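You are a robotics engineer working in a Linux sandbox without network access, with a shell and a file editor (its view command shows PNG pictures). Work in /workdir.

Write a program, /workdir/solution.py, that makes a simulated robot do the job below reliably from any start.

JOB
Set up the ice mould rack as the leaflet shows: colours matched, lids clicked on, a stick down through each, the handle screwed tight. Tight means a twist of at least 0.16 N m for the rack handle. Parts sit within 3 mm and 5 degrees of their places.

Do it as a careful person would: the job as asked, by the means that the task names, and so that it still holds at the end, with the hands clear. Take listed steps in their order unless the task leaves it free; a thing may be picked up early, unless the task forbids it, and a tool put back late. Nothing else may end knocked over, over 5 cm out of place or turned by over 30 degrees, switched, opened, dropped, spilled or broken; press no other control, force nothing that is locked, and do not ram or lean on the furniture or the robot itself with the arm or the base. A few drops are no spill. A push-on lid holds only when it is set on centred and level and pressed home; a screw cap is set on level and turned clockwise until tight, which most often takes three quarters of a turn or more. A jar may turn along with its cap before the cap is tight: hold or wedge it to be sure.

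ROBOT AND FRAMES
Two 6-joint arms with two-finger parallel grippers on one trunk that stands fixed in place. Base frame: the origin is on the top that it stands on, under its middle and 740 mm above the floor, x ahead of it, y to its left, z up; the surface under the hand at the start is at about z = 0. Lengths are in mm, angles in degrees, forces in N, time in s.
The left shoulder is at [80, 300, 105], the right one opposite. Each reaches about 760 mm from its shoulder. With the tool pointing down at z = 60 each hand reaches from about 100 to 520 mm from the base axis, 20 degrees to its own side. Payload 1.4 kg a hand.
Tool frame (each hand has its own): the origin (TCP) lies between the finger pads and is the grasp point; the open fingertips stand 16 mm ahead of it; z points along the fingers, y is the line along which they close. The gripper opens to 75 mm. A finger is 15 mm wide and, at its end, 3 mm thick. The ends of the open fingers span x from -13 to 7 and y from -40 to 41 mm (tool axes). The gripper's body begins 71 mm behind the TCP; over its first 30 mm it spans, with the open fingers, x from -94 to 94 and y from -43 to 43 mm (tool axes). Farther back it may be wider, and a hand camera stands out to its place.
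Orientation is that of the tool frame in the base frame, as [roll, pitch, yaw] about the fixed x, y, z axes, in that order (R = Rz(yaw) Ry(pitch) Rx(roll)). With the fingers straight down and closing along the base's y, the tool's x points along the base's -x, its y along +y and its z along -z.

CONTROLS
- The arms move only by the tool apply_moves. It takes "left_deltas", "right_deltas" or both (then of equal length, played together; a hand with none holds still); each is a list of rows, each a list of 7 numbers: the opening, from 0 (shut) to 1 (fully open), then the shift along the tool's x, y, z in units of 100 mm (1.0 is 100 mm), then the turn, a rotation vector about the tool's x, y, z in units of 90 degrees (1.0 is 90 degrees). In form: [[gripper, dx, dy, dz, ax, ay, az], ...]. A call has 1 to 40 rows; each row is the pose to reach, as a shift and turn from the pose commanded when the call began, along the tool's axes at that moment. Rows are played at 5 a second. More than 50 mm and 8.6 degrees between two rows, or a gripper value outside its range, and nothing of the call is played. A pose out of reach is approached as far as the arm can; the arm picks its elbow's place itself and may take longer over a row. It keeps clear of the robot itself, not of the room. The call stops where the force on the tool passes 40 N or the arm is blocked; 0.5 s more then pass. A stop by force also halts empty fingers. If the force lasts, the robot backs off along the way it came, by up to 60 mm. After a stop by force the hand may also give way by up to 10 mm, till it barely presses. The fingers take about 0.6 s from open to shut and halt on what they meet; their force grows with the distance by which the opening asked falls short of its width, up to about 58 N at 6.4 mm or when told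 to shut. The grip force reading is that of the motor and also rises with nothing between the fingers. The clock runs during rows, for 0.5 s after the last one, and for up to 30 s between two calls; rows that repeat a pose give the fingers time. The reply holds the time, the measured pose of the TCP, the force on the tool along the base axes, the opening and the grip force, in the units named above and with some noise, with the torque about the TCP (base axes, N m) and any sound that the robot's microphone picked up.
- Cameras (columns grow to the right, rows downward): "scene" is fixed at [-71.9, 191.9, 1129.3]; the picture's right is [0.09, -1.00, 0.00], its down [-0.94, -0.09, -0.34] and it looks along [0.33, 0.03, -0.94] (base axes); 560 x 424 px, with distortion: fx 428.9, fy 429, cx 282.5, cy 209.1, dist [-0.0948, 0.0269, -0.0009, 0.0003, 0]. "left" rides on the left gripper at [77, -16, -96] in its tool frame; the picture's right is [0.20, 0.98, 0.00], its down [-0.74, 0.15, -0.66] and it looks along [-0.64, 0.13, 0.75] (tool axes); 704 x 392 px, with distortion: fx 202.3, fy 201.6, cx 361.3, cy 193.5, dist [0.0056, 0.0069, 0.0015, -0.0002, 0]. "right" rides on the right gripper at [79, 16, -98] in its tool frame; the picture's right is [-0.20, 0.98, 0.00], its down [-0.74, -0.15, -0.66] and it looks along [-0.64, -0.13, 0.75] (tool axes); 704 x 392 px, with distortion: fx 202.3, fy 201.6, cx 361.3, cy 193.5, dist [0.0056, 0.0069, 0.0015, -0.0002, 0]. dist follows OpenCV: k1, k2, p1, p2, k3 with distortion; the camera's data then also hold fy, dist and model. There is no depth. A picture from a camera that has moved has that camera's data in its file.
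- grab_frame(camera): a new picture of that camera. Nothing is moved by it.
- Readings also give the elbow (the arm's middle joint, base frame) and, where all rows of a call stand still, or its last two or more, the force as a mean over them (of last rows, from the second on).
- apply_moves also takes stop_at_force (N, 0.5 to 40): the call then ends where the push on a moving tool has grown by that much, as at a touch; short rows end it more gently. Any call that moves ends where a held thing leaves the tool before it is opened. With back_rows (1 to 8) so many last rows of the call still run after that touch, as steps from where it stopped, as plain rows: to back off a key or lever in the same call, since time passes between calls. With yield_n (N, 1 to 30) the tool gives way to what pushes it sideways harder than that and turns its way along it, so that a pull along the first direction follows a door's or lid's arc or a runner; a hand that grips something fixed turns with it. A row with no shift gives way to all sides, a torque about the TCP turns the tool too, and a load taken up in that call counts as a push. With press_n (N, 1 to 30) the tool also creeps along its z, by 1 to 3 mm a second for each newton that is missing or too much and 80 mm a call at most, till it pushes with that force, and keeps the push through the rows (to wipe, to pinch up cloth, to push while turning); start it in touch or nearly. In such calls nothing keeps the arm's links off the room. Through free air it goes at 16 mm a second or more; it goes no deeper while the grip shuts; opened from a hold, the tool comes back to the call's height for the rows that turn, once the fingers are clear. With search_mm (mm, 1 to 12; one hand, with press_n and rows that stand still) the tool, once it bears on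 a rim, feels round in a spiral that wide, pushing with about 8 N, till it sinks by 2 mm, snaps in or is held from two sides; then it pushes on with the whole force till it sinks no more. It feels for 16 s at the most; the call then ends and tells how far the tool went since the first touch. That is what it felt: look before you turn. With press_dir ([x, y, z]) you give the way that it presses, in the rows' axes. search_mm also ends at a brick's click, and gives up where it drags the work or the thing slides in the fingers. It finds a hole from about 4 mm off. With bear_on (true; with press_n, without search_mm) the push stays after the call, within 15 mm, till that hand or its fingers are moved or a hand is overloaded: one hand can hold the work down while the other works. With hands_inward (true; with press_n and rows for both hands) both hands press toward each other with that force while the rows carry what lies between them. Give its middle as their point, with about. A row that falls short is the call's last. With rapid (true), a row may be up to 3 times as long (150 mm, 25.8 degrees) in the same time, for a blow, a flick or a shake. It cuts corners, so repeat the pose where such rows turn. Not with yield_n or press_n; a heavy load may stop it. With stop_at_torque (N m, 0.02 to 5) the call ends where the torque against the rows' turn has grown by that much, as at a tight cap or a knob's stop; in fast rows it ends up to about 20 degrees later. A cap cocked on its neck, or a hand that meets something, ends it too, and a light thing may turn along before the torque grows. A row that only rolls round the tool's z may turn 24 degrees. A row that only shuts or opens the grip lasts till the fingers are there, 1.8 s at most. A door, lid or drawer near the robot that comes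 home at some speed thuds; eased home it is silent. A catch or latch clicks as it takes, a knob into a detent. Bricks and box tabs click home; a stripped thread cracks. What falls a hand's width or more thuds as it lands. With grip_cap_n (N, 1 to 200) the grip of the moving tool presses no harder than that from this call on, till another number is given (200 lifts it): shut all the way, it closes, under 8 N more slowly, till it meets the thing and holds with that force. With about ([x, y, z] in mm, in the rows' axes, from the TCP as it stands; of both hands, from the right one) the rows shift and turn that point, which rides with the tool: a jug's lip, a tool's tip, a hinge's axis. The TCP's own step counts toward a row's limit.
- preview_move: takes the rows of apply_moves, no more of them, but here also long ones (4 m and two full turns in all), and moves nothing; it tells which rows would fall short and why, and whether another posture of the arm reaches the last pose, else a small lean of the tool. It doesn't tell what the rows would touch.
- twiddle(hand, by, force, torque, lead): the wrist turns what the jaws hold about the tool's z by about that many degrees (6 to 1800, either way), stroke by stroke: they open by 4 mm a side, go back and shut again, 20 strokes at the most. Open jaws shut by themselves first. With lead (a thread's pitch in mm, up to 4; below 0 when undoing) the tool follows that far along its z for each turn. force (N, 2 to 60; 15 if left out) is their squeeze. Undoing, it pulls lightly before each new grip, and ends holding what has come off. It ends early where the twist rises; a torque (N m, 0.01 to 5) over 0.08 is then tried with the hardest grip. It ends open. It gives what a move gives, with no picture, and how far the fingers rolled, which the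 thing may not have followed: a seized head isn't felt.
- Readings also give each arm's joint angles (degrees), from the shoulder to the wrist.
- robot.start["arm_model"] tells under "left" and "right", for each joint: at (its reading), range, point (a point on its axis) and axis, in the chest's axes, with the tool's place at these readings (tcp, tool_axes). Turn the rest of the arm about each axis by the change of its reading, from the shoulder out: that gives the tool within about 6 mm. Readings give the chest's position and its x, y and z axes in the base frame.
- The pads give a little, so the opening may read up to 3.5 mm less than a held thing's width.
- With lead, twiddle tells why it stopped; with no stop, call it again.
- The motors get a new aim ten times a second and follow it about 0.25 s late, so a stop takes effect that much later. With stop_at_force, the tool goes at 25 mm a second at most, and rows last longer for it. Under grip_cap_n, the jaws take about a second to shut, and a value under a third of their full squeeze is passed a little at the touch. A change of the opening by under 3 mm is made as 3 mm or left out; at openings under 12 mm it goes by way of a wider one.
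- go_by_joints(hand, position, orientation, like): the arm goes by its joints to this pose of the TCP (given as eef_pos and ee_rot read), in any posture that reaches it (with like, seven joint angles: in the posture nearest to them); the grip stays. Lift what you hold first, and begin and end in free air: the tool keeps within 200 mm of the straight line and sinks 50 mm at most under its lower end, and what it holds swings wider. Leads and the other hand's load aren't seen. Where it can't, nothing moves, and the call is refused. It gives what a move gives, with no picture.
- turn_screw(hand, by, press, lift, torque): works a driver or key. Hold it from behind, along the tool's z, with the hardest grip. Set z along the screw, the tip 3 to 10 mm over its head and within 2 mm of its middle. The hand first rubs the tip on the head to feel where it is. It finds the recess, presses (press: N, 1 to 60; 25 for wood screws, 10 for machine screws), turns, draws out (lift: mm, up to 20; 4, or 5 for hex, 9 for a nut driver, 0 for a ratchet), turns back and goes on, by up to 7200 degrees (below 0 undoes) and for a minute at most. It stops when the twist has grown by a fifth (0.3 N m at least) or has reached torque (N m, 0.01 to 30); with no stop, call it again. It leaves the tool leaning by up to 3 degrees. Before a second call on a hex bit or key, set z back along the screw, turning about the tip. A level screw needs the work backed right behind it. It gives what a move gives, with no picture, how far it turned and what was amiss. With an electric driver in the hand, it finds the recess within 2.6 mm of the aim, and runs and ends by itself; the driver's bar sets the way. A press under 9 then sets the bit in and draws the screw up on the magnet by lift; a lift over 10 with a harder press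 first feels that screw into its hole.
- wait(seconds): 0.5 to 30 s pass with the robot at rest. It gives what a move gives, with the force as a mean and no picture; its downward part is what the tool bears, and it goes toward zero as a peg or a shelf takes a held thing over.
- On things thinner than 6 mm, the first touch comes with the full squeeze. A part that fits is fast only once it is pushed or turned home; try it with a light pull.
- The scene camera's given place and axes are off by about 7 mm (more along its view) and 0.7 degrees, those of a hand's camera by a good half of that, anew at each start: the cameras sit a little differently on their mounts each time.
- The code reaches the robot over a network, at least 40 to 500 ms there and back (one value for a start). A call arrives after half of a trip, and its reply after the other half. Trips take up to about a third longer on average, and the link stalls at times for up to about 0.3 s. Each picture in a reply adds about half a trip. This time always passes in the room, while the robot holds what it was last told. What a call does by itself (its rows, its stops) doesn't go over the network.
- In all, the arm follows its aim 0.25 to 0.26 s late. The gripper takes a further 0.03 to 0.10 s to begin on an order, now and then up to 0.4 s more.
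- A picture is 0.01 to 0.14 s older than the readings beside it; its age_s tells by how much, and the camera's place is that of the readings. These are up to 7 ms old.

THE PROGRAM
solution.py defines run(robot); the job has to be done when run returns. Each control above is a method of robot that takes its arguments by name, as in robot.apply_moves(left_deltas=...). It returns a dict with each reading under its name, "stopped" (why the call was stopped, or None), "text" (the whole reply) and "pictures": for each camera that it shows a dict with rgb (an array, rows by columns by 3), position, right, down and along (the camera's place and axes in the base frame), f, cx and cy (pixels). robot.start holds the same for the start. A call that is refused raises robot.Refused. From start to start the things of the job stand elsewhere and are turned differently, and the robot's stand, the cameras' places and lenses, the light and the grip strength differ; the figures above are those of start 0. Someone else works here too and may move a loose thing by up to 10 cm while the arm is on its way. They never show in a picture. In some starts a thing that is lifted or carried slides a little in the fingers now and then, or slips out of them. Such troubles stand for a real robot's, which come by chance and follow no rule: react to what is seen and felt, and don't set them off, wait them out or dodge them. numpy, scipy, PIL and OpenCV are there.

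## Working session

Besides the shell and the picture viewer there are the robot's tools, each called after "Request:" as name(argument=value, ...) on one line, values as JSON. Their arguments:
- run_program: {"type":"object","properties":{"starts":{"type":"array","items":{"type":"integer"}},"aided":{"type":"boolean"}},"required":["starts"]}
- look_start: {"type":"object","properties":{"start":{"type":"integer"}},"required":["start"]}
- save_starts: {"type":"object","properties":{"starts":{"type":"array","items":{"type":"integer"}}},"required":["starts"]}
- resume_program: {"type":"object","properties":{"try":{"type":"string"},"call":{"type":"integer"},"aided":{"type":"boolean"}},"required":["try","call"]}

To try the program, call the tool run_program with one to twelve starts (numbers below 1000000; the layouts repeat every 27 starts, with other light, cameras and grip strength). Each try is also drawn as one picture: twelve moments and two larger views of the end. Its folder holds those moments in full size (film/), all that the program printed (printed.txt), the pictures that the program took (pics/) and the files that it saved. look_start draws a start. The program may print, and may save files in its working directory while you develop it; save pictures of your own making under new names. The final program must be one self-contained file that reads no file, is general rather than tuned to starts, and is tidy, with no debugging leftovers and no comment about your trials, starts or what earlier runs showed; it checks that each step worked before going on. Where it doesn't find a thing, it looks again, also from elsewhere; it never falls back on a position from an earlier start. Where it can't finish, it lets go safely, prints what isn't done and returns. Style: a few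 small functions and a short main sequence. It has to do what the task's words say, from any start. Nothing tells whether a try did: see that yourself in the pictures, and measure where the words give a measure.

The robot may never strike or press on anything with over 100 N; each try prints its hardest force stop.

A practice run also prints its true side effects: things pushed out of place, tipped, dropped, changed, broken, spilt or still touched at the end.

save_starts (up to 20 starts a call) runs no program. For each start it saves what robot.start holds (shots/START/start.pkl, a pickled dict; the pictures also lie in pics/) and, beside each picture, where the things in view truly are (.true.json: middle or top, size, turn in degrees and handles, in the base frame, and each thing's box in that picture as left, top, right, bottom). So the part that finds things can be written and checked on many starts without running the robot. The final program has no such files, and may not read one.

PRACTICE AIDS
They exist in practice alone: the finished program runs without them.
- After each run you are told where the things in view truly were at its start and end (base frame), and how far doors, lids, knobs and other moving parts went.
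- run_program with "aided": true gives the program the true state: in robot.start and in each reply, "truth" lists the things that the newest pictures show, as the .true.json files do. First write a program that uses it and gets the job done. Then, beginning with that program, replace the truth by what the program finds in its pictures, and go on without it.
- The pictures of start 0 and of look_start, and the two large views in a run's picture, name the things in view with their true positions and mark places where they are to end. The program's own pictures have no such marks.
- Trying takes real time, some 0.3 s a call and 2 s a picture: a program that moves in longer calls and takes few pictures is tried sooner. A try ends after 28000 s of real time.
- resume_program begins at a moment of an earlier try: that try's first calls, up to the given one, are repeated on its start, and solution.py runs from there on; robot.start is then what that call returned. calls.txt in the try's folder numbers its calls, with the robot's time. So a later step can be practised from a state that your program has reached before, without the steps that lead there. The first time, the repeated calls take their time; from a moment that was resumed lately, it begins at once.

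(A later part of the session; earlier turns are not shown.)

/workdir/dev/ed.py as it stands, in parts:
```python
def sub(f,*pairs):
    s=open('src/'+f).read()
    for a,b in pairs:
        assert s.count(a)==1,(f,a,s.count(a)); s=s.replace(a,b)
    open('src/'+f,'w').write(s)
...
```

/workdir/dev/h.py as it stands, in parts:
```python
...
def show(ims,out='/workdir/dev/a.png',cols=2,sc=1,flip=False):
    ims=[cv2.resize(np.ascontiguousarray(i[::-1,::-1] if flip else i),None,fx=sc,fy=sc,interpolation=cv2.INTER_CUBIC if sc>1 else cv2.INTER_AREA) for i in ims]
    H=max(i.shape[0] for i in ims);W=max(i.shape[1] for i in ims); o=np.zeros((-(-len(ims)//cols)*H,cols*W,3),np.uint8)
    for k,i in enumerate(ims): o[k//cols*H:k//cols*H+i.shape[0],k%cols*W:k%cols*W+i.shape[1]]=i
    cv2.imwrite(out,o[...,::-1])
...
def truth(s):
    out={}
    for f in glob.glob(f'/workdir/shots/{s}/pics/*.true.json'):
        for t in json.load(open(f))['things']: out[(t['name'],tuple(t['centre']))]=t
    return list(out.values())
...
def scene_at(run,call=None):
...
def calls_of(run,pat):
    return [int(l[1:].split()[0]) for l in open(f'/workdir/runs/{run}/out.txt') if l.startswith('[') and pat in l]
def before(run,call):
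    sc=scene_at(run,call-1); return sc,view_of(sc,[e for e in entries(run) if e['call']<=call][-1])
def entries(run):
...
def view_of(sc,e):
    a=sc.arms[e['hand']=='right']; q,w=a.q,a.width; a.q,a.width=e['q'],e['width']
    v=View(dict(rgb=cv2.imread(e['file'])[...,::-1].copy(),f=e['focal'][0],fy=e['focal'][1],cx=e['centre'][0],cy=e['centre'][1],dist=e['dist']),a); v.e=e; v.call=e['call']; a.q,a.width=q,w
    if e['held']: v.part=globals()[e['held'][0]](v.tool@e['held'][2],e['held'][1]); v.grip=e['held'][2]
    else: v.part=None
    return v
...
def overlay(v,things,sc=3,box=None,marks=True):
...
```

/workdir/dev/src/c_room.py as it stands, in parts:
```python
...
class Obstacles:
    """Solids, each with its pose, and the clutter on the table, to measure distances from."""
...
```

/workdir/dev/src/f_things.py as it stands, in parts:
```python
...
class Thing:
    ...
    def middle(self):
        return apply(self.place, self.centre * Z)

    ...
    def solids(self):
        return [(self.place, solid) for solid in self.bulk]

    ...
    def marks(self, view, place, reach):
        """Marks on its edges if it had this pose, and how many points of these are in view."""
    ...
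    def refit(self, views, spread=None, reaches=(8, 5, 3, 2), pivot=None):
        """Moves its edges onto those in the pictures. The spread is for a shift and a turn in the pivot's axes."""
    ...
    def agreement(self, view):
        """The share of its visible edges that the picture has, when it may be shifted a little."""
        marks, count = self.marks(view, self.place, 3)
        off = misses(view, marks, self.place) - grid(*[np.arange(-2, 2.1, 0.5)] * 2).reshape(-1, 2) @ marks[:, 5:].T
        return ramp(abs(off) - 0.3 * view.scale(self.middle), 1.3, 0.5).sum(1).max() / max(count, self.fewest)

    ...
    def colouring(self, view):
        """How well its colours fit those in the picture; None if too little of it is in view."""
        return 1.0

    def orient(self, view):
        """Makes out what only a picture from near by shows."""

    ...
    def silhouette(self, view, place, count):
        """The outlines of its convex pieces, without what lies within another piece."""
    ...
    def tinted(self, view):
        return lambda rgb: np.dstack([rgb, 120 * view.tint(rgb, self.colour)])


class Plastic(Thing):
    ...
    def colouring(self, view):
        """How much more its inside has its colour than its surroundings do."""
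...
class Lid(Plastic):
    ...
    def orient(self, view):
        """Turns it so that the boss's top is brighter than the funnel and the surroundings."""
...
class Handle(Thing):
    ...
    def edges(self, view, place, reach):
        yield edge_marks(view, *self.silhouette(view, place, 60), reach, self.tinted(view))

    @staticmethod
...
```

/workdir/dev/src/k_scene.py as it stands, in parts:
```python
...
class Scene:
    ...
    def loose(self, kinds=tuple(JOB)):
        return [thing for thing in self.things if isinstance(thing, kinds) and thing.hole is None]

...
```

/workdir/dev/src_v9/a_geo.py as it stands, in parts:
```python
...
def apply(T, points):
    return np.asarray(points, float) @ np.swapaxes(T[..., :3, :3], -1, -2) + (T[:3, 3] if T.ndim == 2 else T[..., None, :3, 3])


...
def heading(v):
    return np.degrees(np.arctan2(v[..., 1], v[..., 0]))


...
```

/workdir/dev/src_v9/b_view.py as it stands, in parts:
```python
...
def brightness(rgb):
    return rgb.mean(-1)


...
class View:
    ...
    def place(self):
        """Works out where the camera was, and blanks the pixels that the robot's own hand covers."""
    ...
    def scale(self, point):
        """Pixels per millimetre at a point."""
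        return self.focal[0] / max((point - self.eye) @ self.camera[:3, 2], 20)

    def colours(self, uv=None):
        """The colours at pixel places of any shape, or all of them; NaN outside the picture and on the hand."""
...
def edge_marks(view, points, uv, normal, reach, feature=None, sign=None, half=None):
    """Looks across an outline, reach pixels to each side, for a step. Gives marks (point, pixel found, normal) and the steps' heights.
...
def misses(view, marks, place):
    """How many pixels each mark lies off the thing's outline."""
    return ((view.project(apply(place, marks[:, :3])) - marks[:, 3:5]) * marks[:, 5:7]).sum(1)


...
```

```bash
cd /workdir/dev; cat h.py x_dev.py v.sh ed.py
```

```text
"""offline harness"""
import pickle,sys,glob,json,time,os
for f in sorted(glob.glob('/workdir/dev/src/[a-w]_*.py')): exec(compile(open(f).read(),f,'exec'))
np.set_printoptions(precision=2,suppress=True,linewidth=200)
def read_pose(o,h):
    r,p,y=o[h+'_ee_rot']; return pose(spin(Z,y)@spin(Y,p)@spin(X,r),o[h+'_eef_pos'])
def load(run):
    d=pickle.load(open(f'/workdir/runs/{run}/log.pkl','rb')); st=d['start']; arms={}
    for h in ('left','right'):
        a=ArmModel([60,300 if h=='left' else -300,105],read_pose(st,h),inv(read_pose(st,h))@camera_pose(st['pictures'][h])); a.hand=h; a.casts=[]; a.wood=np.ones(1); arms[h]=a
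    views=[]
    for e in d['log']:
        a=arms[e['cam']]; a.q=inverse(a.base,e['T']); a.width=e['grip']; v=View(e['pic'],a); v.tag=e['tag']; v.e=e; views.append(v)
    return st,arms,views
def show(ims,out='/workdir/dev/a.png',cols=2,sc=1,flip=False):
    ims=[cv2.resize(np.ascontiguousarray(i[::-1,::-1] if flip else i),None,fx=sc,fy=sc,interpolation=cv2.INTER_CUBIC if sc>1 else cv2.INTER_AREA) for i in ims]
    H=max(i.shape[0] for i in ims);W=max(i.shape[1] for i in ims); o=np.zeros((-(-len(ims)//cols)*H,cols*W,3),np.uint8)
    for k,i in enumerate(ims): o[k//cols*H:k//cols*H+i.shape[0],k%cols*W:k%cols*W+i.shape[1]]=i
    cv2.imwrite(out,o[...,::-1])
def big(v,sc): return cv2.resize(v.pixels[...,:3].copy(),None,fx=sc,fy=sc,interpolation=cv2.INTER_CUBIC)
def dots(im,uv,c=(255,255,0),sc=1,r=0):
    for p in np.reshape(uv,(-1,2)):
        if np.isfinite(p).all() and abs(p).max()<5000: cv2.circle(im,tuple(np.int32(np.round((p+.5)*sc-.5)).tolist()),r,c,-1)
RUNS7=[f'007_start{s}' for s in (1,2,3,6,8,11,14,15,16,17,21,24)]
def truth(s):
    out={}
    for f in glob.glob(f'/workdir/shots/{s}/pics/*.true.json'):
        for t in json.load(open(f))['things']: out[(t['name'],tuple(t['centre']))]=t
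    return list(out.values())
def loaded(run):
    st,arms,V=load(run); E,rack=pickle.load(open(f'/workdir/runs/{run}/cal.pkl','rb'))
    for h,a in arms.items(): a.errors=E[h]
    for v in V: v.place()
    return st,arms,V,rack
def state(run):
    d=pickle.load(open(f'/workdir/runs/{run}/state.pkl','rb')); arms={}
    for h in ('left','right'):
        a=Arm.__new__(Arm); a.held=None; a.__dict__.update(d['arms'][h]); arms[h]=a
    files=[f for f in sorted(glob.glob(f'/workdir/runs/{run}/pics/*.png'),key=lambda f:int(os.path.basename(f).split('_')[0])) if 'scene' not in f and not os.path.basename(f).startswith('000')]
    files=files[len(files)-len(d['views']):]; V=[]
    for e,f in zip(d['views'],files):
        a=arms[e['hand']]; assert e['hand'] in f; q,w=a.q,a.width; a.q,a.width=e['q'],e['width']
        v=View(dict(rgb=cv2.imread(f)[...,::-1].copy(),f=e['focal'][0],fy=e['focal'][1],cx=e['centre'][0],cy=e['centre'][1],dist=e['dist']),a); v.e=e; v.call=e['call']; V.append(v); a.q,a.width=q,w
    return d,arms,V
def log(*a): pass
def truths(*a): return ''
import copy as _copy
def scene_at(run,call=None):
    cps=sorted(int(os.path.basename(f)[2:-4]) for f in glob.glob(f'/workdir/runs/{run}/cp*.pkl')); c=cps[-1] if call is None else max([cps[0]]+[k for k in cps if k<=call])
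    class Loader(pickle.Unpickler):
        def persistent_load(s,k): return None if k=='robot' else globals()[k]
    sc=Loader(open(f'/workdir/runs/{run}/cp{c}.pkl','rb')).load(); tb=sc.table
    tb.points=tb.CORNER+tb.CELL*grid(*map(range,(*tb.SIZE,tb.LEVELS))); tb.forget(Obstacles(MAST))
    [sc.__dict__.setdefault(k, 0) for k in ('sweeps', 'drags', 'daring')]
    for t in sc.things: t.__dict__.setdefault('looks', 0); t.__dict__.setdefault('misses', 0)
    for a in sc.arms: a.__dict__.setdefault('squeeze', 20); a.__dict__.setdefault('slipped', False); a.__dict__.setdefault('casts', [])
    if run in RECAL:
        for a in sc.arms: a.errors=RECAL[run][a.hand].copy()
    return sc
RECAL=pickle.load(open('/workdir/dev/recal.pkl','rb'))
def calls_of(run,pat):
    return [int(l[1:].split()[0]) for l in open(f'/workdir/runs/{run}/out.txt') if l.startswith('[') and pat in l]
def before(run,call):
    sc=scene_at(run,call-1); return sc,view_of(sc,[e for e in entries(run) if e['call']<=call][-1])
def entries(run):
    out=[]
    with open(f'/workdir/runs/{run}/views.pkl','rb') as f:
        while True:
            try: out.append(pickle.load(f))
            except EOFError: break
    files=[f for f in sorted(glob.glob(f'/workdir/runs/{run}/pics/*.png'),key=lambda f:int(os.path.basename(f).split('_')[0])) if 'scene' not in f and not os.path.basename(f).startswith('000')]
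    files=files[len(files)-len(out):]
    for e,f in zip(out,files): assert e['hand'] in f; e['file']=f
    return out
def view_of(sc,e):
    a=sc.arms[e['hand']=='right']; q,w=a.q,a.width; a.q,a.width=e['q'],e['width']
    v=View(dict(rgb=cv2.imread(e['file'])[...,::-1].copy(),f=e['focal'][0],fy=e['focal'][1],cx=e['centre'][0],cy=e['centre'][1],dist=e['dist']),a); v.e=e; v.call=e['call']; a.q,a.width=q,w
    if e['held']: v.part=globals()[e['held'][0]](v.tool@e['held'][2],e['held'][1]); v.grip=e['held'][2]
    else: v.part=None
    return v
def views_at(run,*calls):
    sc=scene_at(run,calls[0]); return sc,[view_of(sc,e) for e in entries(run) if e['call'] in calls]
def overlay(v,things,sc=3,box=None,marks=True):
    im=big(v,sc)
    for t in things:
        for m,step in t.edges(v,t.place,3):
            if not len(m): continue
            hid=t.hidden(v,apply(t.place,m[:,:3])); dots(im,v.project(apply(t.place,m[~hid,:3])),(0,255,255),sc,1)
            if marks: dots(im,m[(step>9)&~hid,3:5],(255,0,0),sc,1)
    if box is not None:
        c=np.nan_to_num(v.project(box[0]),nan=200); w,h=box[1:]; x=int(np.clip(c[0]-w/2,0,704-w)); y=int(np.clip(c[1]-h/2,0,392-h)); im=im[y*sc:(y+h)*sc,x*sc:(x+w)*sc]
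    return im


# ---- development hooks
import pickle, time, os, traceback, io
OUT = open('out.txt', 'w')
np.set_printoptions(precision=1, suppress=True, linewidth=220)
VIEWS = []; TRUTH = [None]
CALLS = [0]; T0 = time.time(); CLOCK = [0]
def log(*a): print(f'[{CALLS[0]} {CLOCK[0]:.0f} {time.process_time():.0f}]', *[f'{x:.2f}' if isinstance(x, (float, np.floating)) else x for x in a], file=OUT, flush=True)
class Spy:
    def __init__(s, robot): s.robot = robot; s.start = robot.start; s.Refused = robot.Refused
    def __getattr__(s, name):
        f = getattr(s.robot, name)
        def call(**kw):
            o = f(**kw); CALLS[0] += 1; CLOCK[0] = o.get('clock', CLOCK[0])
            if 'truth' in o: TRUTH[0] = o['truth']
            extra = [l for l in o['text'].split('\n') if l and not l.startswith(('left_', 'right_', 'clock', 'chest')) and 'joints allow' not in l and 'stops so far' not in l]
            if name != 'grab_frame' and (extra or o.get('stopped')): log('   >>', name, o.get('stopped'), ' | '.join(extra)[:400])
            return o
        return call
_look = Arm.look
def look(self):
    v = _look(self); v.call = CALLS[0]
    e = dict(hand=self.hand, call=CALLS[0], q=v.q, width=v.width, focal=v.focal, centre=v.centre, dist=v.dist, errors=self.errors.copy(),
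             held=None if self.held is None else (type(self.held).__name__, self.held.colour, self.grip.copy()))
    with open('views.pkl', 'ab') as f: pickle.dump(e, f)
    return v
Arm.look = look
CLASSES = dict(Arm=Arm, Scene=Scene, Table=Table, Mould=Mould, Lid=Lid, Stick=Stick, Handle=Handle, Rack=Rack, Holder=Holder, Obstacles=Obstacles)
class Saver(pickle.Pickler):
    def persistent_id(s, o):
        if isinstance(o, Spy): return 'robot'
        if isinstance(o, type) and o.__name__ in CLASSES: return o.__name__
def truths(point, within=30):
    T = TRUTH[0]
    if T is None: return ''
    T = T['things'] if isinstance(T, dict) else T
    return ' | '.join(f"{t['name'].split()[-1]} {t['centre']} y{t.get('yaw')} t{t.get('tilt')}" for t in T if 'centre' in t and np.hypot(*(np.array(t['centre'][:2]) - point[:2])) < within).replace('.0', '')
def checkpoint(scene):
    if scene.table is None: return
    for t in scene.things: t.others = None
    tb = scene.table; keep = tb.points, tb.field, [a.reply for a in scene.arms], [a.wood for a in scene.arms]; tb.points = tb.field = None
    for a in scene.arms: a.reply = None; a.wood = a.wood[-2000:]
    with open(f'cp{CALLS[0]}.pkl', 'wb') as f: Saver(f, 2).dump(scene)
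    tb.points, tb.field = keep[:2]
    for a, r, w in zip(scene.arms, *keep[2:]): a.reply = r; a.wood = w
def restore(robot, run, call):
    class Loader(pickle.Unpickler):
        def persistent_load(s, k): return robot if k == 'robot' else CLASSES[k]
    scene = Loader(open(f'/workdir/runs/{run}/cp{call}.pkl', 'rb')).load(); tb = scene.table
    tb.points = tb.CORNER + tb.CELL * grid(*map(range, (*tb.SIZE, tb.LEVELS))); tb.forget(Obstacles(MAST)); CALLS[0] = call
    [scene.__dict__.setdefault(k, 0) for k in ('sweeps', 'drags', 'daring')]
    for t in scene.things: t.__dict__.setdefault('looks', 0); t.__dict__.setdefault('misses', 0)
    for a in scene.arms: a.__dict__.setdefault('squeeze', 20); a.__dict__.setdefault('slipped', False); a.__dict__.setdefault('casts', [])
    recal = pickle.load(open('/workdir/dev/recal.pkl', 'rb'))
    if run in recal:
        for a in scene.arms: a.errors = recal[run][a.hand].copy()
    if robot:
        for a in scene.arms: a.read(robot.start)
    return scene
def brief(scene):
    for a in scene.workers: log(a.hand, a.errors)
    log('rack', scene.rack.place[:2, 3], heading(scene.rack.place[:3, 0]), 'holder', scene.holder.place[:2, 3], heading(scene.holder.place[:3, 0]))
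    log(' | '.join(f'{p} {p.middle.round().astype(int)} t{p.tilt:.0f} {p.score:.2f}' for p in scene.loose((Mould, Lid, Handle))))
#!/bin/bash
# v.sh run from to [grep]: log lines between call numbers
awk -v a=$2 -v b=$3 '{c=substr($1,2)+0; if ($1!~/^\[/ || (c>=a && c<=b)) print}' /workdir/runs/$1/out.txt | grep -v "None stops so far" | grep -E "${4:-.}" | sed -E 's/^\[([0-9]+) [0-9]+ [0-9]+\]/\1/; s/  +/ /g; s/\[ /[/g' | cut -c1-${W:-170}
def sub(f,*pairs):
    s=open('src/'+f).read()
    for a,b in pairs:
        assert s.count(a)==1,(f,a,s.count(a)); s=s.replace(a,b)
    open('src/'+f,'w').write(s)
def cut(f,a,b,new):
    s=open('src/'+f).read(); i=s.index(a); j=s.index(b,i) if b else len(s); open('src/'+f,'w').write(s[:i]+new+s[j:])
```

```bash
cd /workdir/dev; W=170 ./v.sh 035_start140 640 720 | head -50; python3 - <<'E'
from h import *
for t in truth(5):
    if 'handle' in t['name'] or 'leaf' in t['name']: print(t)
E
```

```text
641 rack [0.7 1.1 0. 0. 0. 0.2] 0.89
641 in hand [-1.1 -0.2 -0.1 0.1 -1.4 -0. ] 1.00
641 deliver stick 4 [-15.5 -0.4 102.9 67.6 -28.8 72.2]
643 rack near [0.1 -0.4 0. 0. 0. -0.3] 0.87
643 in hand [0. -0.1 0. -0.1 0.3 0. ] 1.00
643 slot [-0. -0.5 25.6] 0.59
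643 truly [315.5 201.2 163.5] stick [314, 201, 163] y-89 t2
645 fed 100.50 [0.9 -0.1 100.6] [-1.6 0.5 -1.6]
646 fed 95.50 [-0.4 -0.3 96.6] [-0.1 0.7 -0.7]
647 fed 90.50 [-0.5 0.3 91.7] [1. 0.1 1.1]
648 fed 85.50 [0. -0. 86.5] [-0.1 0.3 0.6]
649 fed 80.50 [-0.5 0.5 80.4] [1.8 -0.1 0.8]
650 fed 75.50 [-0.1 -0. 76.4] [2.1 -0.3 1.5]
651 fed 70.50 [-0.1 0.4 71.4] [0.3 0.3 1.6]
654 slid 0.00
659 PLACED stick 4 [0. -0.2 -0. 0.5 0.1 -0. ] 1.00 mould [336, 173, 41] y-112 t0 | stick [336, 174, 66] y-89 t0
661 check handle [462.3 258.1 28.6] 76.90 0.41
668 check again handle [471.3 258.6 17.8] 82.96 0.52
668 relocated handle [472 259 17] t83 0.53
670 check handle [462.4 256.7 28.7] 76.86 0.48
677 check again handle [470.8 258.3 20.1] 81.69 0.50
677 relocated handle [472 258 19] t82 0.54
679 check handle [461.5 256.2 29.8] 76.24 0.46
686 check again handle [470.6 258.4 20.7] 81.37 0.51
686 relocated handle [472 259 19] t82 0.53
688 check handle [461.8 256.3 29.5] 76.39 0.44
695 check again handle [470.6 258.3 21. ] 81.18 0.52
695 relocated handle [472 258 18] t83 0.55
697 check handle [461.1 256.3 30.5] 75.79 0.42
704 check again handle [471.5 258. 18.4] 82.62 0.51
704 relocated handle [471 258 19] t82 0.52
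706 check handle [460.1 256.3 31.3] 75.39 0.43
713 check again handle [470.3 258. 21.2] 81.07 0.49
713 relocated handle [471 258 21] t81 0.50
715 check handle [460.5 256.5 31.1] 75.49 0.43
```

```bash
cd /workdir/dev; cat src/b_view.py
```

```text
# ---------------------------------------------------------------- pictures

PURPLE, ORANGE, GREEN, STEEL, PALE = range(5)
COLOURS = ("purple ", "orange ", "green ", "", "")


def balanced(rgb, casts):
    """A picture with its grain smoothed and the camera's colour cast taken out, which is told by the greys in its pictures so far."""
    rgb = cv2.GaussianBlur(np.float32(rgb), (0, 0), 0.65)
    some = rgb[::3, ::3].reshape(-1, 3)
    greys = some[(some.min(1) > 0.68 * some.max(1)) & (some.max(1) < 245) & (some.max(1) > 40)]
    casts.append(np.median(greys / greys.mean(1, keepdims=True), 0) if len(greys) > 200 else np.ones(3))
    cast = np.median(casts, 0)
    return np.uint8(np.clip(rgb / (1 + (cast - 1) * ramp(rgb.max(-1, keepdims=True), 250, 210)) + 0.5, 0, 255))


def brightness(rgb):
    return rgb.mean(-1)


def chroma(rgb):
    return np.ptp(rgb, axis=-1)


def greyness(rgb):
    return ramp(chroma(rgb) / (rgb.max(-1) + 15), 0.32, 0.15)


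def warmth(rgb):
    return (rgb[..., 0] - rgb[..., 2]) / np.interp(rgb[..., 1], [0, 30, 70, 130, 255], [25, 45, 70, 90, 90])


def yellowness(rgb):
    """About 0.5 for the table's wood, and 0.7 for that of the boards and sticks."""
    return (rgb[..., 1] - rgb[..., 2]) / np.maximum(rgb[..., 0] - rgb[..., 2], 1)


def hue(rgb, colour):
    """How near the hue is to purple, orange or green, from 0 to 1, however pale it is."""
    r, g, b = np.moveaxis(rgb, -1, 0)
    floor = 3 + 0.04 * g
    if colour == PURPLE:
        return ramp(b - g, floor, 2.5 * floor) * ramp(r - g, -0.1 * floor, floor) * ramp((b - g) / (abs(r - g) + 4), 0.45, 0.7)
    if colour == ORANGE:
        return ramp(r - b, 2 * floor, 4 * floor) * ramp(r - g, -floor, 0) * ramp(g - b, 0, floor)
    return ramp(g - b, floor, 3 * floor) * ramp(g - r, 0.1 * floor, floor)


def camera_pose(picture):
    u, _, v = np.linalg.svd(np.c_[picture["right"], picture["down"], picture["along"]])
    return pose(u @ v, picture["position"])


class View:
    """A hand camera's picture, with the joint angles and the opening that were read for it."""

    TABLE = grid(range(20, 500, 8), range(-300, 500, 8), [0])

    def __init__(self, picture, arm):
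        self.arm, self.q, self.width = arm, arm.q.copy(), arm.width
        self.focal, self.centre = np.array([picture["f"], picture["fy"]]), np.array([picture["cx"], picture["cy"]])
        self.dist = np.array(picture["dist"], float)
        self.pixels = cv2.cvtColor(balanced(picture["rgb"], arm.casts), cv2.COLOR_RGB2RGBA)
        self.place()
        table = warmth(self.at(self.TABLE))
        arm.wood = np.r_[arm.wood, table[table > 0.45]][-20000:]
        self.wood = np.median(arm.wood)

    def place(self):
        """Works out where the camera was, and blanks the pixels that the robot's own hand covers."""
        self.tool = self.arm.tool_at(self.q)
        self.camera = self.tool @ self.arm.mount()
        self.eye = self.camera[:3, 3]
        mask = np.full(self.pixels.shape[:2], 255, np.uint8)
        for corners in hand_pieces(self.width):
            uv = self.project(apply(self.tool, corners))
            cv2.fillConvexPoly(mask, cv2.convexHull(np.int32(uv[np.isfinite(uv[:, 0])])), 0)
        self.pixels[..., 3] = cv2.erode(mask, np.ones((5, 5)))

    def project(self, points):
        p = (np.asarray(points, float) - self.eye) @ self.camera[:3, :3]
        depth = np.where(p[..., 2] > 0.3 * np.linalg.norm(p, axis=-1), p[..., 2], np.nan)
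        x, y, (k1, k2, p1, p2, k3) = p[..., 0] / depth, p[..., 1] / depth, self.dist
        r = x * x + y * y
        grow = 1 + r * (k1 + r * (k2 + r * k3))
        bent = [x * grow + 2 * p1 * x * y + p2 * (r + 2 * x * x), y * grow + p1 * (r + 2 * y * y) + 2 * p2 * x * y]
        return np.stack(bent, -1) * self.focal + self.centre

    def on_level(self, uv, z):
        """Where the ray through a pixel meets the height z."""
        flat = cv2.undistortPoints(((uv - self.centre) / self.focal).reshape(1, 1, 2), np.eye(3), self.dist)
        ray = self.camera[:3, :3] @ np.r_[flat[0, 0], 1]
        return self.eye + ray * (z - self.eye[2]) / min(ray[2], -1e-3)

    def scale(self, point):
        """Pixels per millimetre at a point."""
        return self.focal[0] / max((point - self.eye) @ self.camera[:3, 2], 20)

    def colours(self, uv=None):
        """The colours at pixel places of any shape, or all of them; NaN outside the picture and on the hand."""
        found = self.pixels
        if uv is not None:
            flat = np.clip(np.nan_to_num(uv, nan=-9), -9, 9999).reshape(-1, 2).astype(np.float32)
            found = cv2.remap(found, np.resize(flat, (len(flat) // 512 + 1, 512, 2)), None, cv2.INTER_LINEAR)
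            found = found.reshape(-1, 4)[:len(flat)].reshape(*uv.shape[:-1], 4)
        return np.where(found[..., 3:] > 250, np.float32(found[..., :3]), np.float32("nan"))

    def at(self, points):
        return self.colours(self.project(points))

    def woodiness(self, rgb):
        yellow = yellowness(rgb)
        return ramp(yellow, 0.3, 0.4) * ramp(yellow, 1.2, 1) * ramp(warmth(rgb) / self.wood, 1.55, 1.3) * ramp(greyness(rgb), 1, 0.45)

    def tint(self, rgb, colour):
        """How well colours fit a part, from 0 to 1; orange has to stand out from the wood of the table."""
        if colour == PURPLE:
            r, g, b = np.moveaxis(rgb, -1, 0)
            return ramp((b - g + 0.2 * (r - g)) / (g + 15), 0.06, 0.2) * ramp((r - g) / (g + 15), 0.03, 0.15)
        if colour == ORANGE:
            return hue(rgb, ORANGE) * ramp(warmth(rgb) / self.wood, 1.25, 1.55)
        if colour == PALE:
            return self.woodiness(rgb) * ramp(yellowness(rgb), 0.55, 0.62)
        return hue(rgb, GREEN) if colour == GREEN else greyness(rgb)


def edge_marks(view, points, uv, normal, reach, feature=None, sign=None, half=None):
    """Looks across an outline, reach pixels to each side, for a step. Gives marks (point, pixel found, normal) and the steps' heights.

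    With a sign, only steps count where the feature falls (1) or rises (-1) along the normal.
    With half, it looks for a strip that is twice so many pixels wide."""
    steps = np.arange(-reach - 1, reach + 1.01, 0.5)

    def falls(uv):
        profile = view.colours(uv[:, None] + normal[:, None] * steps[:, None])
        profile = feature(profile) if feature else profile
        fall = profile[:, :-2] - profile[:, 2:]
        return np.linalg.norm(fall, axis=-1) if sign is None else np.maximum(fall * sign, 0)
    fall = falls(uv) if half is None else np.sqrt(falls(uv - normal * half) * falls(uv + normal * half))
    seen, fall, steps = np.isfinite(fall).all(1), np.nan_to_num(fall), steps[1:-1]
    best = (fall * (1 - 0.4 * (steps / (reach + 1)) ** 2)).argmax(1)
    height = fall[np.arange(len(best)), best]
    weight = np.maximum(fall - 0.4 * height[:, None], 0) * (abs(steps - steps[best, None]) <= 1.5)
    offset = (weight * steps).sum(1) / (weight.sum(1) + 1e-9)
    return np.c_[points, uv + normal * offset[:, None], normal], np.where(seen, height, np.nan)


def stands_out(strip, own):
    """From -1 to 1: whether the colours along a line are rather shades of this one than those to its sides, which the strip holds after them."""
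    shades = np.outer(np.clip(strip[0] @ own / (own @ own + 1), 0.8, 1.15), own)
    plain, owned, uneven = (((a - b) ** 2).sum(-1) for a, b in ((strip[0], strip[1:].mean(0)), (strip[0], shades), strip[1:]))
    return (plain - owned) / (200 + plain + owned + uneven / 2)


def outline(view, place, corners, count=48):
    """Points along the outline of a convex shape: in its own axes, as pixels, and the outward normals there."""
    uv = view.project(apply(place, corners))
    if not np.isfinite(uv).all():
        return np.zeros((0, 3)), np.zeros((0, 2)), np.zeros((0, 2))
    hull = cv2.convexHull(uv.astype(np.float32), returnPoints=False)[:, 0]
    ahead = np.roll(hull, -1)
    lengths = np.linalg.norm(uv[ahead] - uv[hull], axis=1)
    at = (np.arange(count) + 0.5) * lengths.sum() / count
    side = np.searchsorted(lengths.cumsum(), at)
    back = ((lengths.cumsum()[side] - at) / lengths[side])[:, None]
    points = corners[hull[side]] * back + corners[ahead[side]] * (1 - back)
    return points, view.project(apply(place, points)), unit(uv[ahead[side]] - uv[hull[side]])[:, ::-1] * [1, -1]


def line(view, place, points, direction):
    """Like an outline, for points on straight lines that run in this direction."""
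    uv = view.project(apply(place, points))
    return points, uv, unit(view.project(apply(place, points + direction)) - uv)[:, ::-1] * [1, -1]


def misses(view, marks, place):
    """How many pixels each mark lies off the thing's outline."""
    return ((view.project(apply(place, marks[:, :3])) - marks[:, 3:5]) * marks[:, 5:7]).sum(1)


def solve(residuals, spread, scale=1.0, start=None, rounds=4):
    """Robust least squares for small corrections whose likely size is known."""
    spread = np.asarray(spread, float)
    x = np.zeros(len(spread)) if start is None else np.array(start, float)
    for _ in range(rounds):
        miss = residuals(x)
        slope = np.nan_to_num([(residuals(x + step) - miss) / 1e-4 for step in 1e-4 * np.diag(spread)]) / scale
        miss, move = np.nan_to_num(miss) / scale, np.zeros(len(x))
        for _ in range(4):
            weighted = slope / (1 + (miss + move @ slope) ** 2)
            move = -np.linalg.solve(weighted @ slope.T + np.eye(len(x)), weighted @ miss + x / spread)
        x = x + move * spread
    return x
```

```bash
cd /workdir/dev; cat > t100.py <<'E'
from h import *
run='035_start140'
E=[e for e in entries(run) if 660<=e['call']<=668]
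sc=scene_at(run,660)
hd=sc.loose(Handle)[0]; print(hd.middle,hd.tilt,hd.score,heading(hd.place[:3,2]),hd.oriented)
ims=[]
for e in E:
    v=view_of(sc,e); hd.others=Obstacles(sc.solids(hd))
    print(e['call'],v.eye,hd.colouring(v),hd.agreement(v))
    ims.append(overlay(v,[hd],3,(apply(hd.place,60*Z),220,160)))
show(ims)
E
python3 t100.py
```

```text
[471.79 258.37  17.77] 83.79487178135584 0.5753957498319566 27.967767578984873 False
661 [330.94 245.02 168.98] 1.0 0.45662677275094027
664 [392.44 311.16 279.44] 1.0 0.5626381684228754
666 [322.16 257.75 253.41] 1.0 0.503635879722846
668 [411.05 211.89 286.82] 1.0 0.5048092360968192
```

View /workdir/dev/a.png

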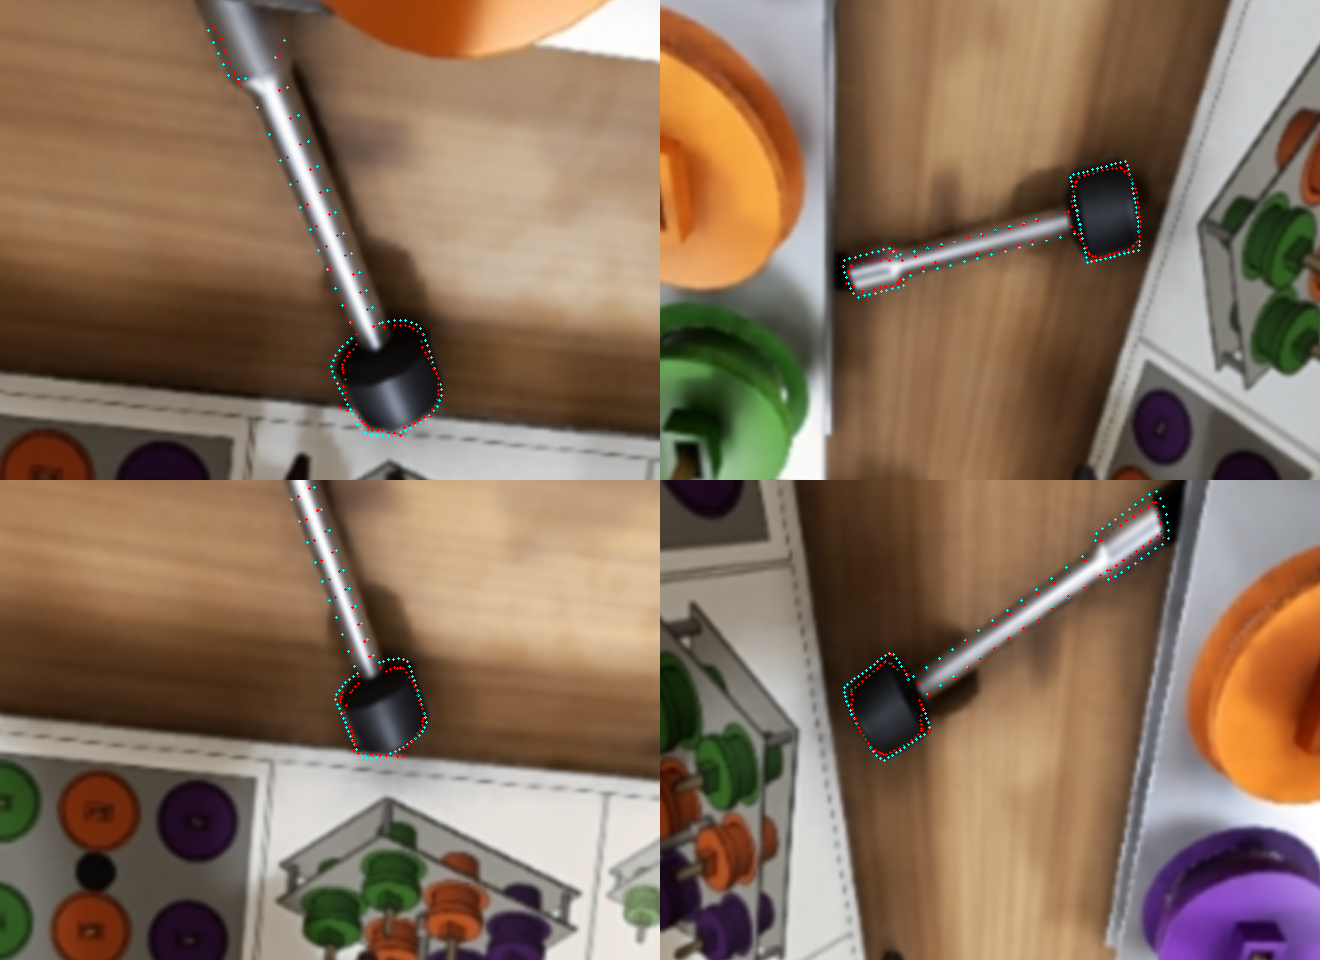

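```bash
cd /workdir/dev; cat > t101.py <<'E'
from h import *
for run in ['035_start%d'%s for s in (140,133,137,139,141,142,126,119,129,131)]:
    cs=calls_of(run,'check handle')
    if not cs: continue
    c=cs[0]; sc,v=before(run,c); hd=sc.loose(Handle)[0]; hd.others=Obstacles(sc.solids(hd))
    hd.refit([v]); s0=hd.agreement(v); t0=hd.tilt; hd.orient(v)
    m=hd.marks(v,hd.place,3)[0]; off=misses(v,m,hd.place)
    k=m[:,2]>94; r=(m[:,2]<94)&(m[:,2]>20)
    # blur: width of step
    n=m[k]; prof=brightness(v.colours(n[:,None,3:5]+n[:,None,5:7]*np.arange(-5,5.1,.5)[:,None])); prof=np.nanmedian(prof,0); d=np.diff(prof)
    print(run,c,'%.2f t%.0f -> %.2f t%.0f z%.0f'%(s0,t0,hd.agreement(v),hd.tilt,hd.middle[2]),'knob off %.2f rod %.2f sock %.2f'%(np.median(off[k]),np.median(off[r]),np.median(off[m[:,2]<20])),'scale %.2f'%v.scale(hd.middle),'blur %.1f'%((prof[-1]-prof[0])/d.max()/2), prof[[0,-1]])
E
python3 t101.py 2>&1 | tail -12
```

```text
035_start140 661 0.41 t77 -> 0.52 t85 z16 knob off 1.11 rod 1.86 sock 0.56 scale 1.01 blur 1.7 [27.67 52.  ]
035_start133 627 0.69 t84 -> 0.70 t86 z16 knob off 0.19 rod 1.25 sock -0.65 scale 0.96 blur 1.9 [ 47.17 175.83]
035_start137 666 0.84 t86 -> 0.79 t85 z16 knob off 0.85 rod -0.34 sock 0.80 scale 1.21 blur 2.5 [ 38.33 115.  ]
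035_start139 631 0.70 t87 -> 0.76 t85 z16 knob off 0.77 rod -0.59 sock 0.44 scale 1.26 blur 2.6 [20.67 98.67]
035_start141 611 0.79 t83 -> 0.79 t85 z24 knob off 0.04 rod 0.54 sock 2.28 scale 1.02 blur 2.1 [ 50.   187.83]
035_start142 675 0.74 t87 -> 0.69 t85 z16 knob off 0.53 rod -1.13 sock -0.05 scale 1.18 blur 2.9 [ 73.17 132.67]
035_start126 636 0.80 t81 -> 0.68 t84 z24 knob off 0.00 rod 1.44 sock 1.28 scale 1.25 blur 3.0 [ 35.33 161.  ]
035_start119 81 0.90 t83 -> 0.89 t85 z24 knob off 0.10 rod -0.08 sock 0.30 scale 0.98 blur 2.4 [ 43.   157.17]
035_start129 645 0.64 t91 -> 0.56 t85 z16 knob off 1.31 rod -0.25 sock -0.01 scale 1.20 blur 2.2 [ 49.67 108.67]
035_start131 642 0.46 t85 -> 0.47 t85 z16 knob off 1.66 rod 1.23 sock 1.55 scale 0.95 blur 3.0 [ 29.   123.33]
```

```bash
cd /workdir/dev; cp -r src src_v10; cat > /tmp/e.py <<'E'
from ed import *
sub('f_things.py',("""        yield edge_marks(view, *self.silhouette(view, place, 60), reach, self.tinted(view))
""","""        points, uv, normal = self.silhouette(view, place, 60)
        for some, feature in ((points[:, 2] > 94, None), (points[:, 2] <= 94, self.tinted(view))):
            yield edge_marks(view, points[some], uv[some], normal[some], reach, feature)
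"""))
E
PYTHONPATH=. python3 /tmp/e.py; python3 t101.py 2>&1 | tail -12
```

```text
035_start140 661 0.55 t81 -> 0.70 t85 z16 knob off 0.33 rod 1.51 sock 0.61 scale 1.02 blur 2.3 [25.   53.67]
035_start133 627 0.75 t85 -> 0.73 t86 z16 knob off 0.18 rod 1.13 sock -0.63 scale 0.97 blur 2.0 [ 45.17 175.83]
035_start137 666 0.91 t85 -> 0.91 t85 z16 knob off 0.12 rod -0.33 sock 0.87 scale 1.21 blur 2.8 [ 35.67 116.5 ]
035_start139 631 0.94 t85 -> 0.93 t85 z16 knob off -0.04 rod -0.75 sock 0.49 scale 1.26 blur 3.1 [13.33 98.  ]
035_start141 611 0.83 t83 -> 0.79 t85 z24 knob off -0.12 rod 0.54 sock 2.22 scale 1.02 blur 2.1 [ 48.33 187.5 ]
035_start142 675 0.90 t83 -> 0.88 t85 z16 knob off -0.35 rod -1.06 sock 0.05 scale 1.19 blur 3.6 [ 48. 141.]
035_start126 636 0.86 t81 -> 0.75 t84 z24 knob off -0.20 rod 1.31 sock 1.09 scale 1.25 blur 3.2 [ 34.   161.33]
035_start119 81 0.92 t84 -> 0.90 t85 z24 knob off -0.14 rod -0.12 sock 0.31 scale 0.98 blur 2.4 [ 41.33 158.33]
035_start129 645 0.82 t89 -> 0.76 t85 z16 knob off -0.09 rod -0.16 sock 0.17 scale 1.19 blur 2.7 [ 37.67 116.5 ]
035_start131 642 0.61 t84 -> 0.63 t85 z16 knob off -0.30 rod 1.01 sock 1.70 scale 0.95 blur 3.0 [ 26.5  127.33]
```

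```bash
cd /workdir/dev; cat t97.py; cat t82.py; W=150 ./v.sh 035_start118 580 612 | head -40
```

```text
from h import *
run='035_start118'; ims=[]
for c in (590,592,602,604):
    sc,v=before(run,c); print(v.call,lean_of(v.grip),v.grip[:3,3],apply(v.grip,114*Z))
    im=big(v,2); st=v.part; dots(im,v.project(apply(st.place,np.outer((0,114),Z))),(255,0,0),2,3)
    ims.append(im[:,400:1060])
show(ims,cols=4,sc=.62)
from h import *
D=pickle.load(open('sticks.pkl','rb'))
def mk(d):
    v=View.__new__(View); v.__dict__.update(d); return v
ims=[]; last=None; unsure=0; diffs=[]
for r,c,n,d in D:
    v=mk(d); st=Stick(v.tool@v.grip,PALE); 
    if n and last is not None: st.place=v.tool@last[0]
    p0=st.place; st.refit([v],st.slip,(8,5,3,2),v.tool); sure=len(list(st.edges(v,st.place,2)))>1
    g=inv(v.tool)@st.place; mv=np.linalg.norm(st.place[:3,3]-p0[:3,3])
    if n and last is not None:
        if not sure and not last[1]: print('neither',r,c)
        if sure and last[1]: diffs.append(mv); 
        if sure and last[1] and mv>2: print('differ',r,c,round(mv,1))
    last=None if n else (g,sure)
    s=4; im=overlay(v,[st],s); o=v.project(st.place[:3,3])
    if not np.isfinite(o).all(): continue
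    x=int(np.clip(o[0]-16,0,670)); y=int(np.clip(o[1]-22,0,330)); im=im[y*s:(y+55)*s,x*s:(x+32)*s].copy()
    cv2.putText(im,f'{r[-3:]} {c}',(2,12),0,.45,(255,255,255),1); cv2.putText(im,f'{mv:.1f} {sure}',(2,214),0,.5,(255,255,255),1); ims.append(im)
print(np.percentile(diffs,[50,75,90,95]),len(diffs))
k=int(sys.argv[1]); show(ims[k:k+60],cols=12)
587 shut 1.50 2 [0.9 0.4 1.1 0.6 0.1 -0.1] [0.5 -1.2 -0.4]
590 rack [4.5 -0.1 0. 0. -0. -0.2] 0.84
590 in hand [0. 0. -0. -0.1 0.2 0. ] 1.00
590 deliver stick 3 [-19. -19. 121.2 63.9 -40.2 67.4]
592 rack near [-0.8 -0.1 0. 0. 0. 0.1] 0.84
592 in hand [6.4 -0.8 1. 1. 6.7 -0.1] 1.00
592 slot [0.4 -1.1 25.7] 0.63
592 truly [224.7 194.1 159.3] stick [224, 188, 146] y-90 t1
595 fed 100.50 [-0.8 0.2 101.5] [1.1 -0.3 1.7]
596 fed 95.50 [0.1 -0.5 95.1] [-0.2 0.3 1. ]
597 fed 90.50 [0.7 0.4 90.6] [-0.6 -0.9 1.5]
598 fed 85.50 [1.3 -2.3 89.9] [2.3 0.8 2.7]
598 landed 89.93 1.07 [2.3 0.8 2.7]
599 TROUBLE the stick did not go in
602 rack [-0.4 -0.6 0. 0. -0. -0.2] 0.76
602 in hand [3.8 -0.7 0.6 0.2 4.1 -0. ] 1.00
602 deliver stick 3 [-13.8 -21.8 125.3 60. -51.1 69.4]
604 rack near [-0. 1.6 -0. 0. -0. 0.3] 0.78
604 in hand [-3.9 0.4 -0.6 0.1 -4.8 -0. ] 1.00
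604 truly [255.7 194.2 167.4] stick [256, 182, 155] y-89 t14
607 fed 100.50 [-0.3 -0.7 101.5] [1. 0.9 1.5]
608 fed 95.50 [1.3 0.9 96.4] [0.1 -0.8 1.1]
609 fed 90.50 [1.1 -0.8 92.8] [1.7 1.7 1.7]
610 fed 85.50 [1.5 -2. 88.8] [1.2 0.6 1.7]
611 fed 80.50 [3. -2. 82.8] [0. -1.9 1.7]
612 fed 75.50 [3.2 -3. 78.4] [2. -0.3 1.3]
```

```bash
cd /workdir/dev; python3 t97.py
```

```text
590 -40.09233510641725 [38.27 -0.   53.51] [-35.15  -0.   -33.7 ]
592 -40.30102925640359 [38.49  0.17 53.36] [-35.24  -0.07 -33.58]
602 -46.95440476596869 [51.26 -1.85 47.42] [-32.05  -0.46 -30.39]
604 -51.04013117742596 [58.34 -2.7  44.21] [-30.29  -0.99 -27.46]
```

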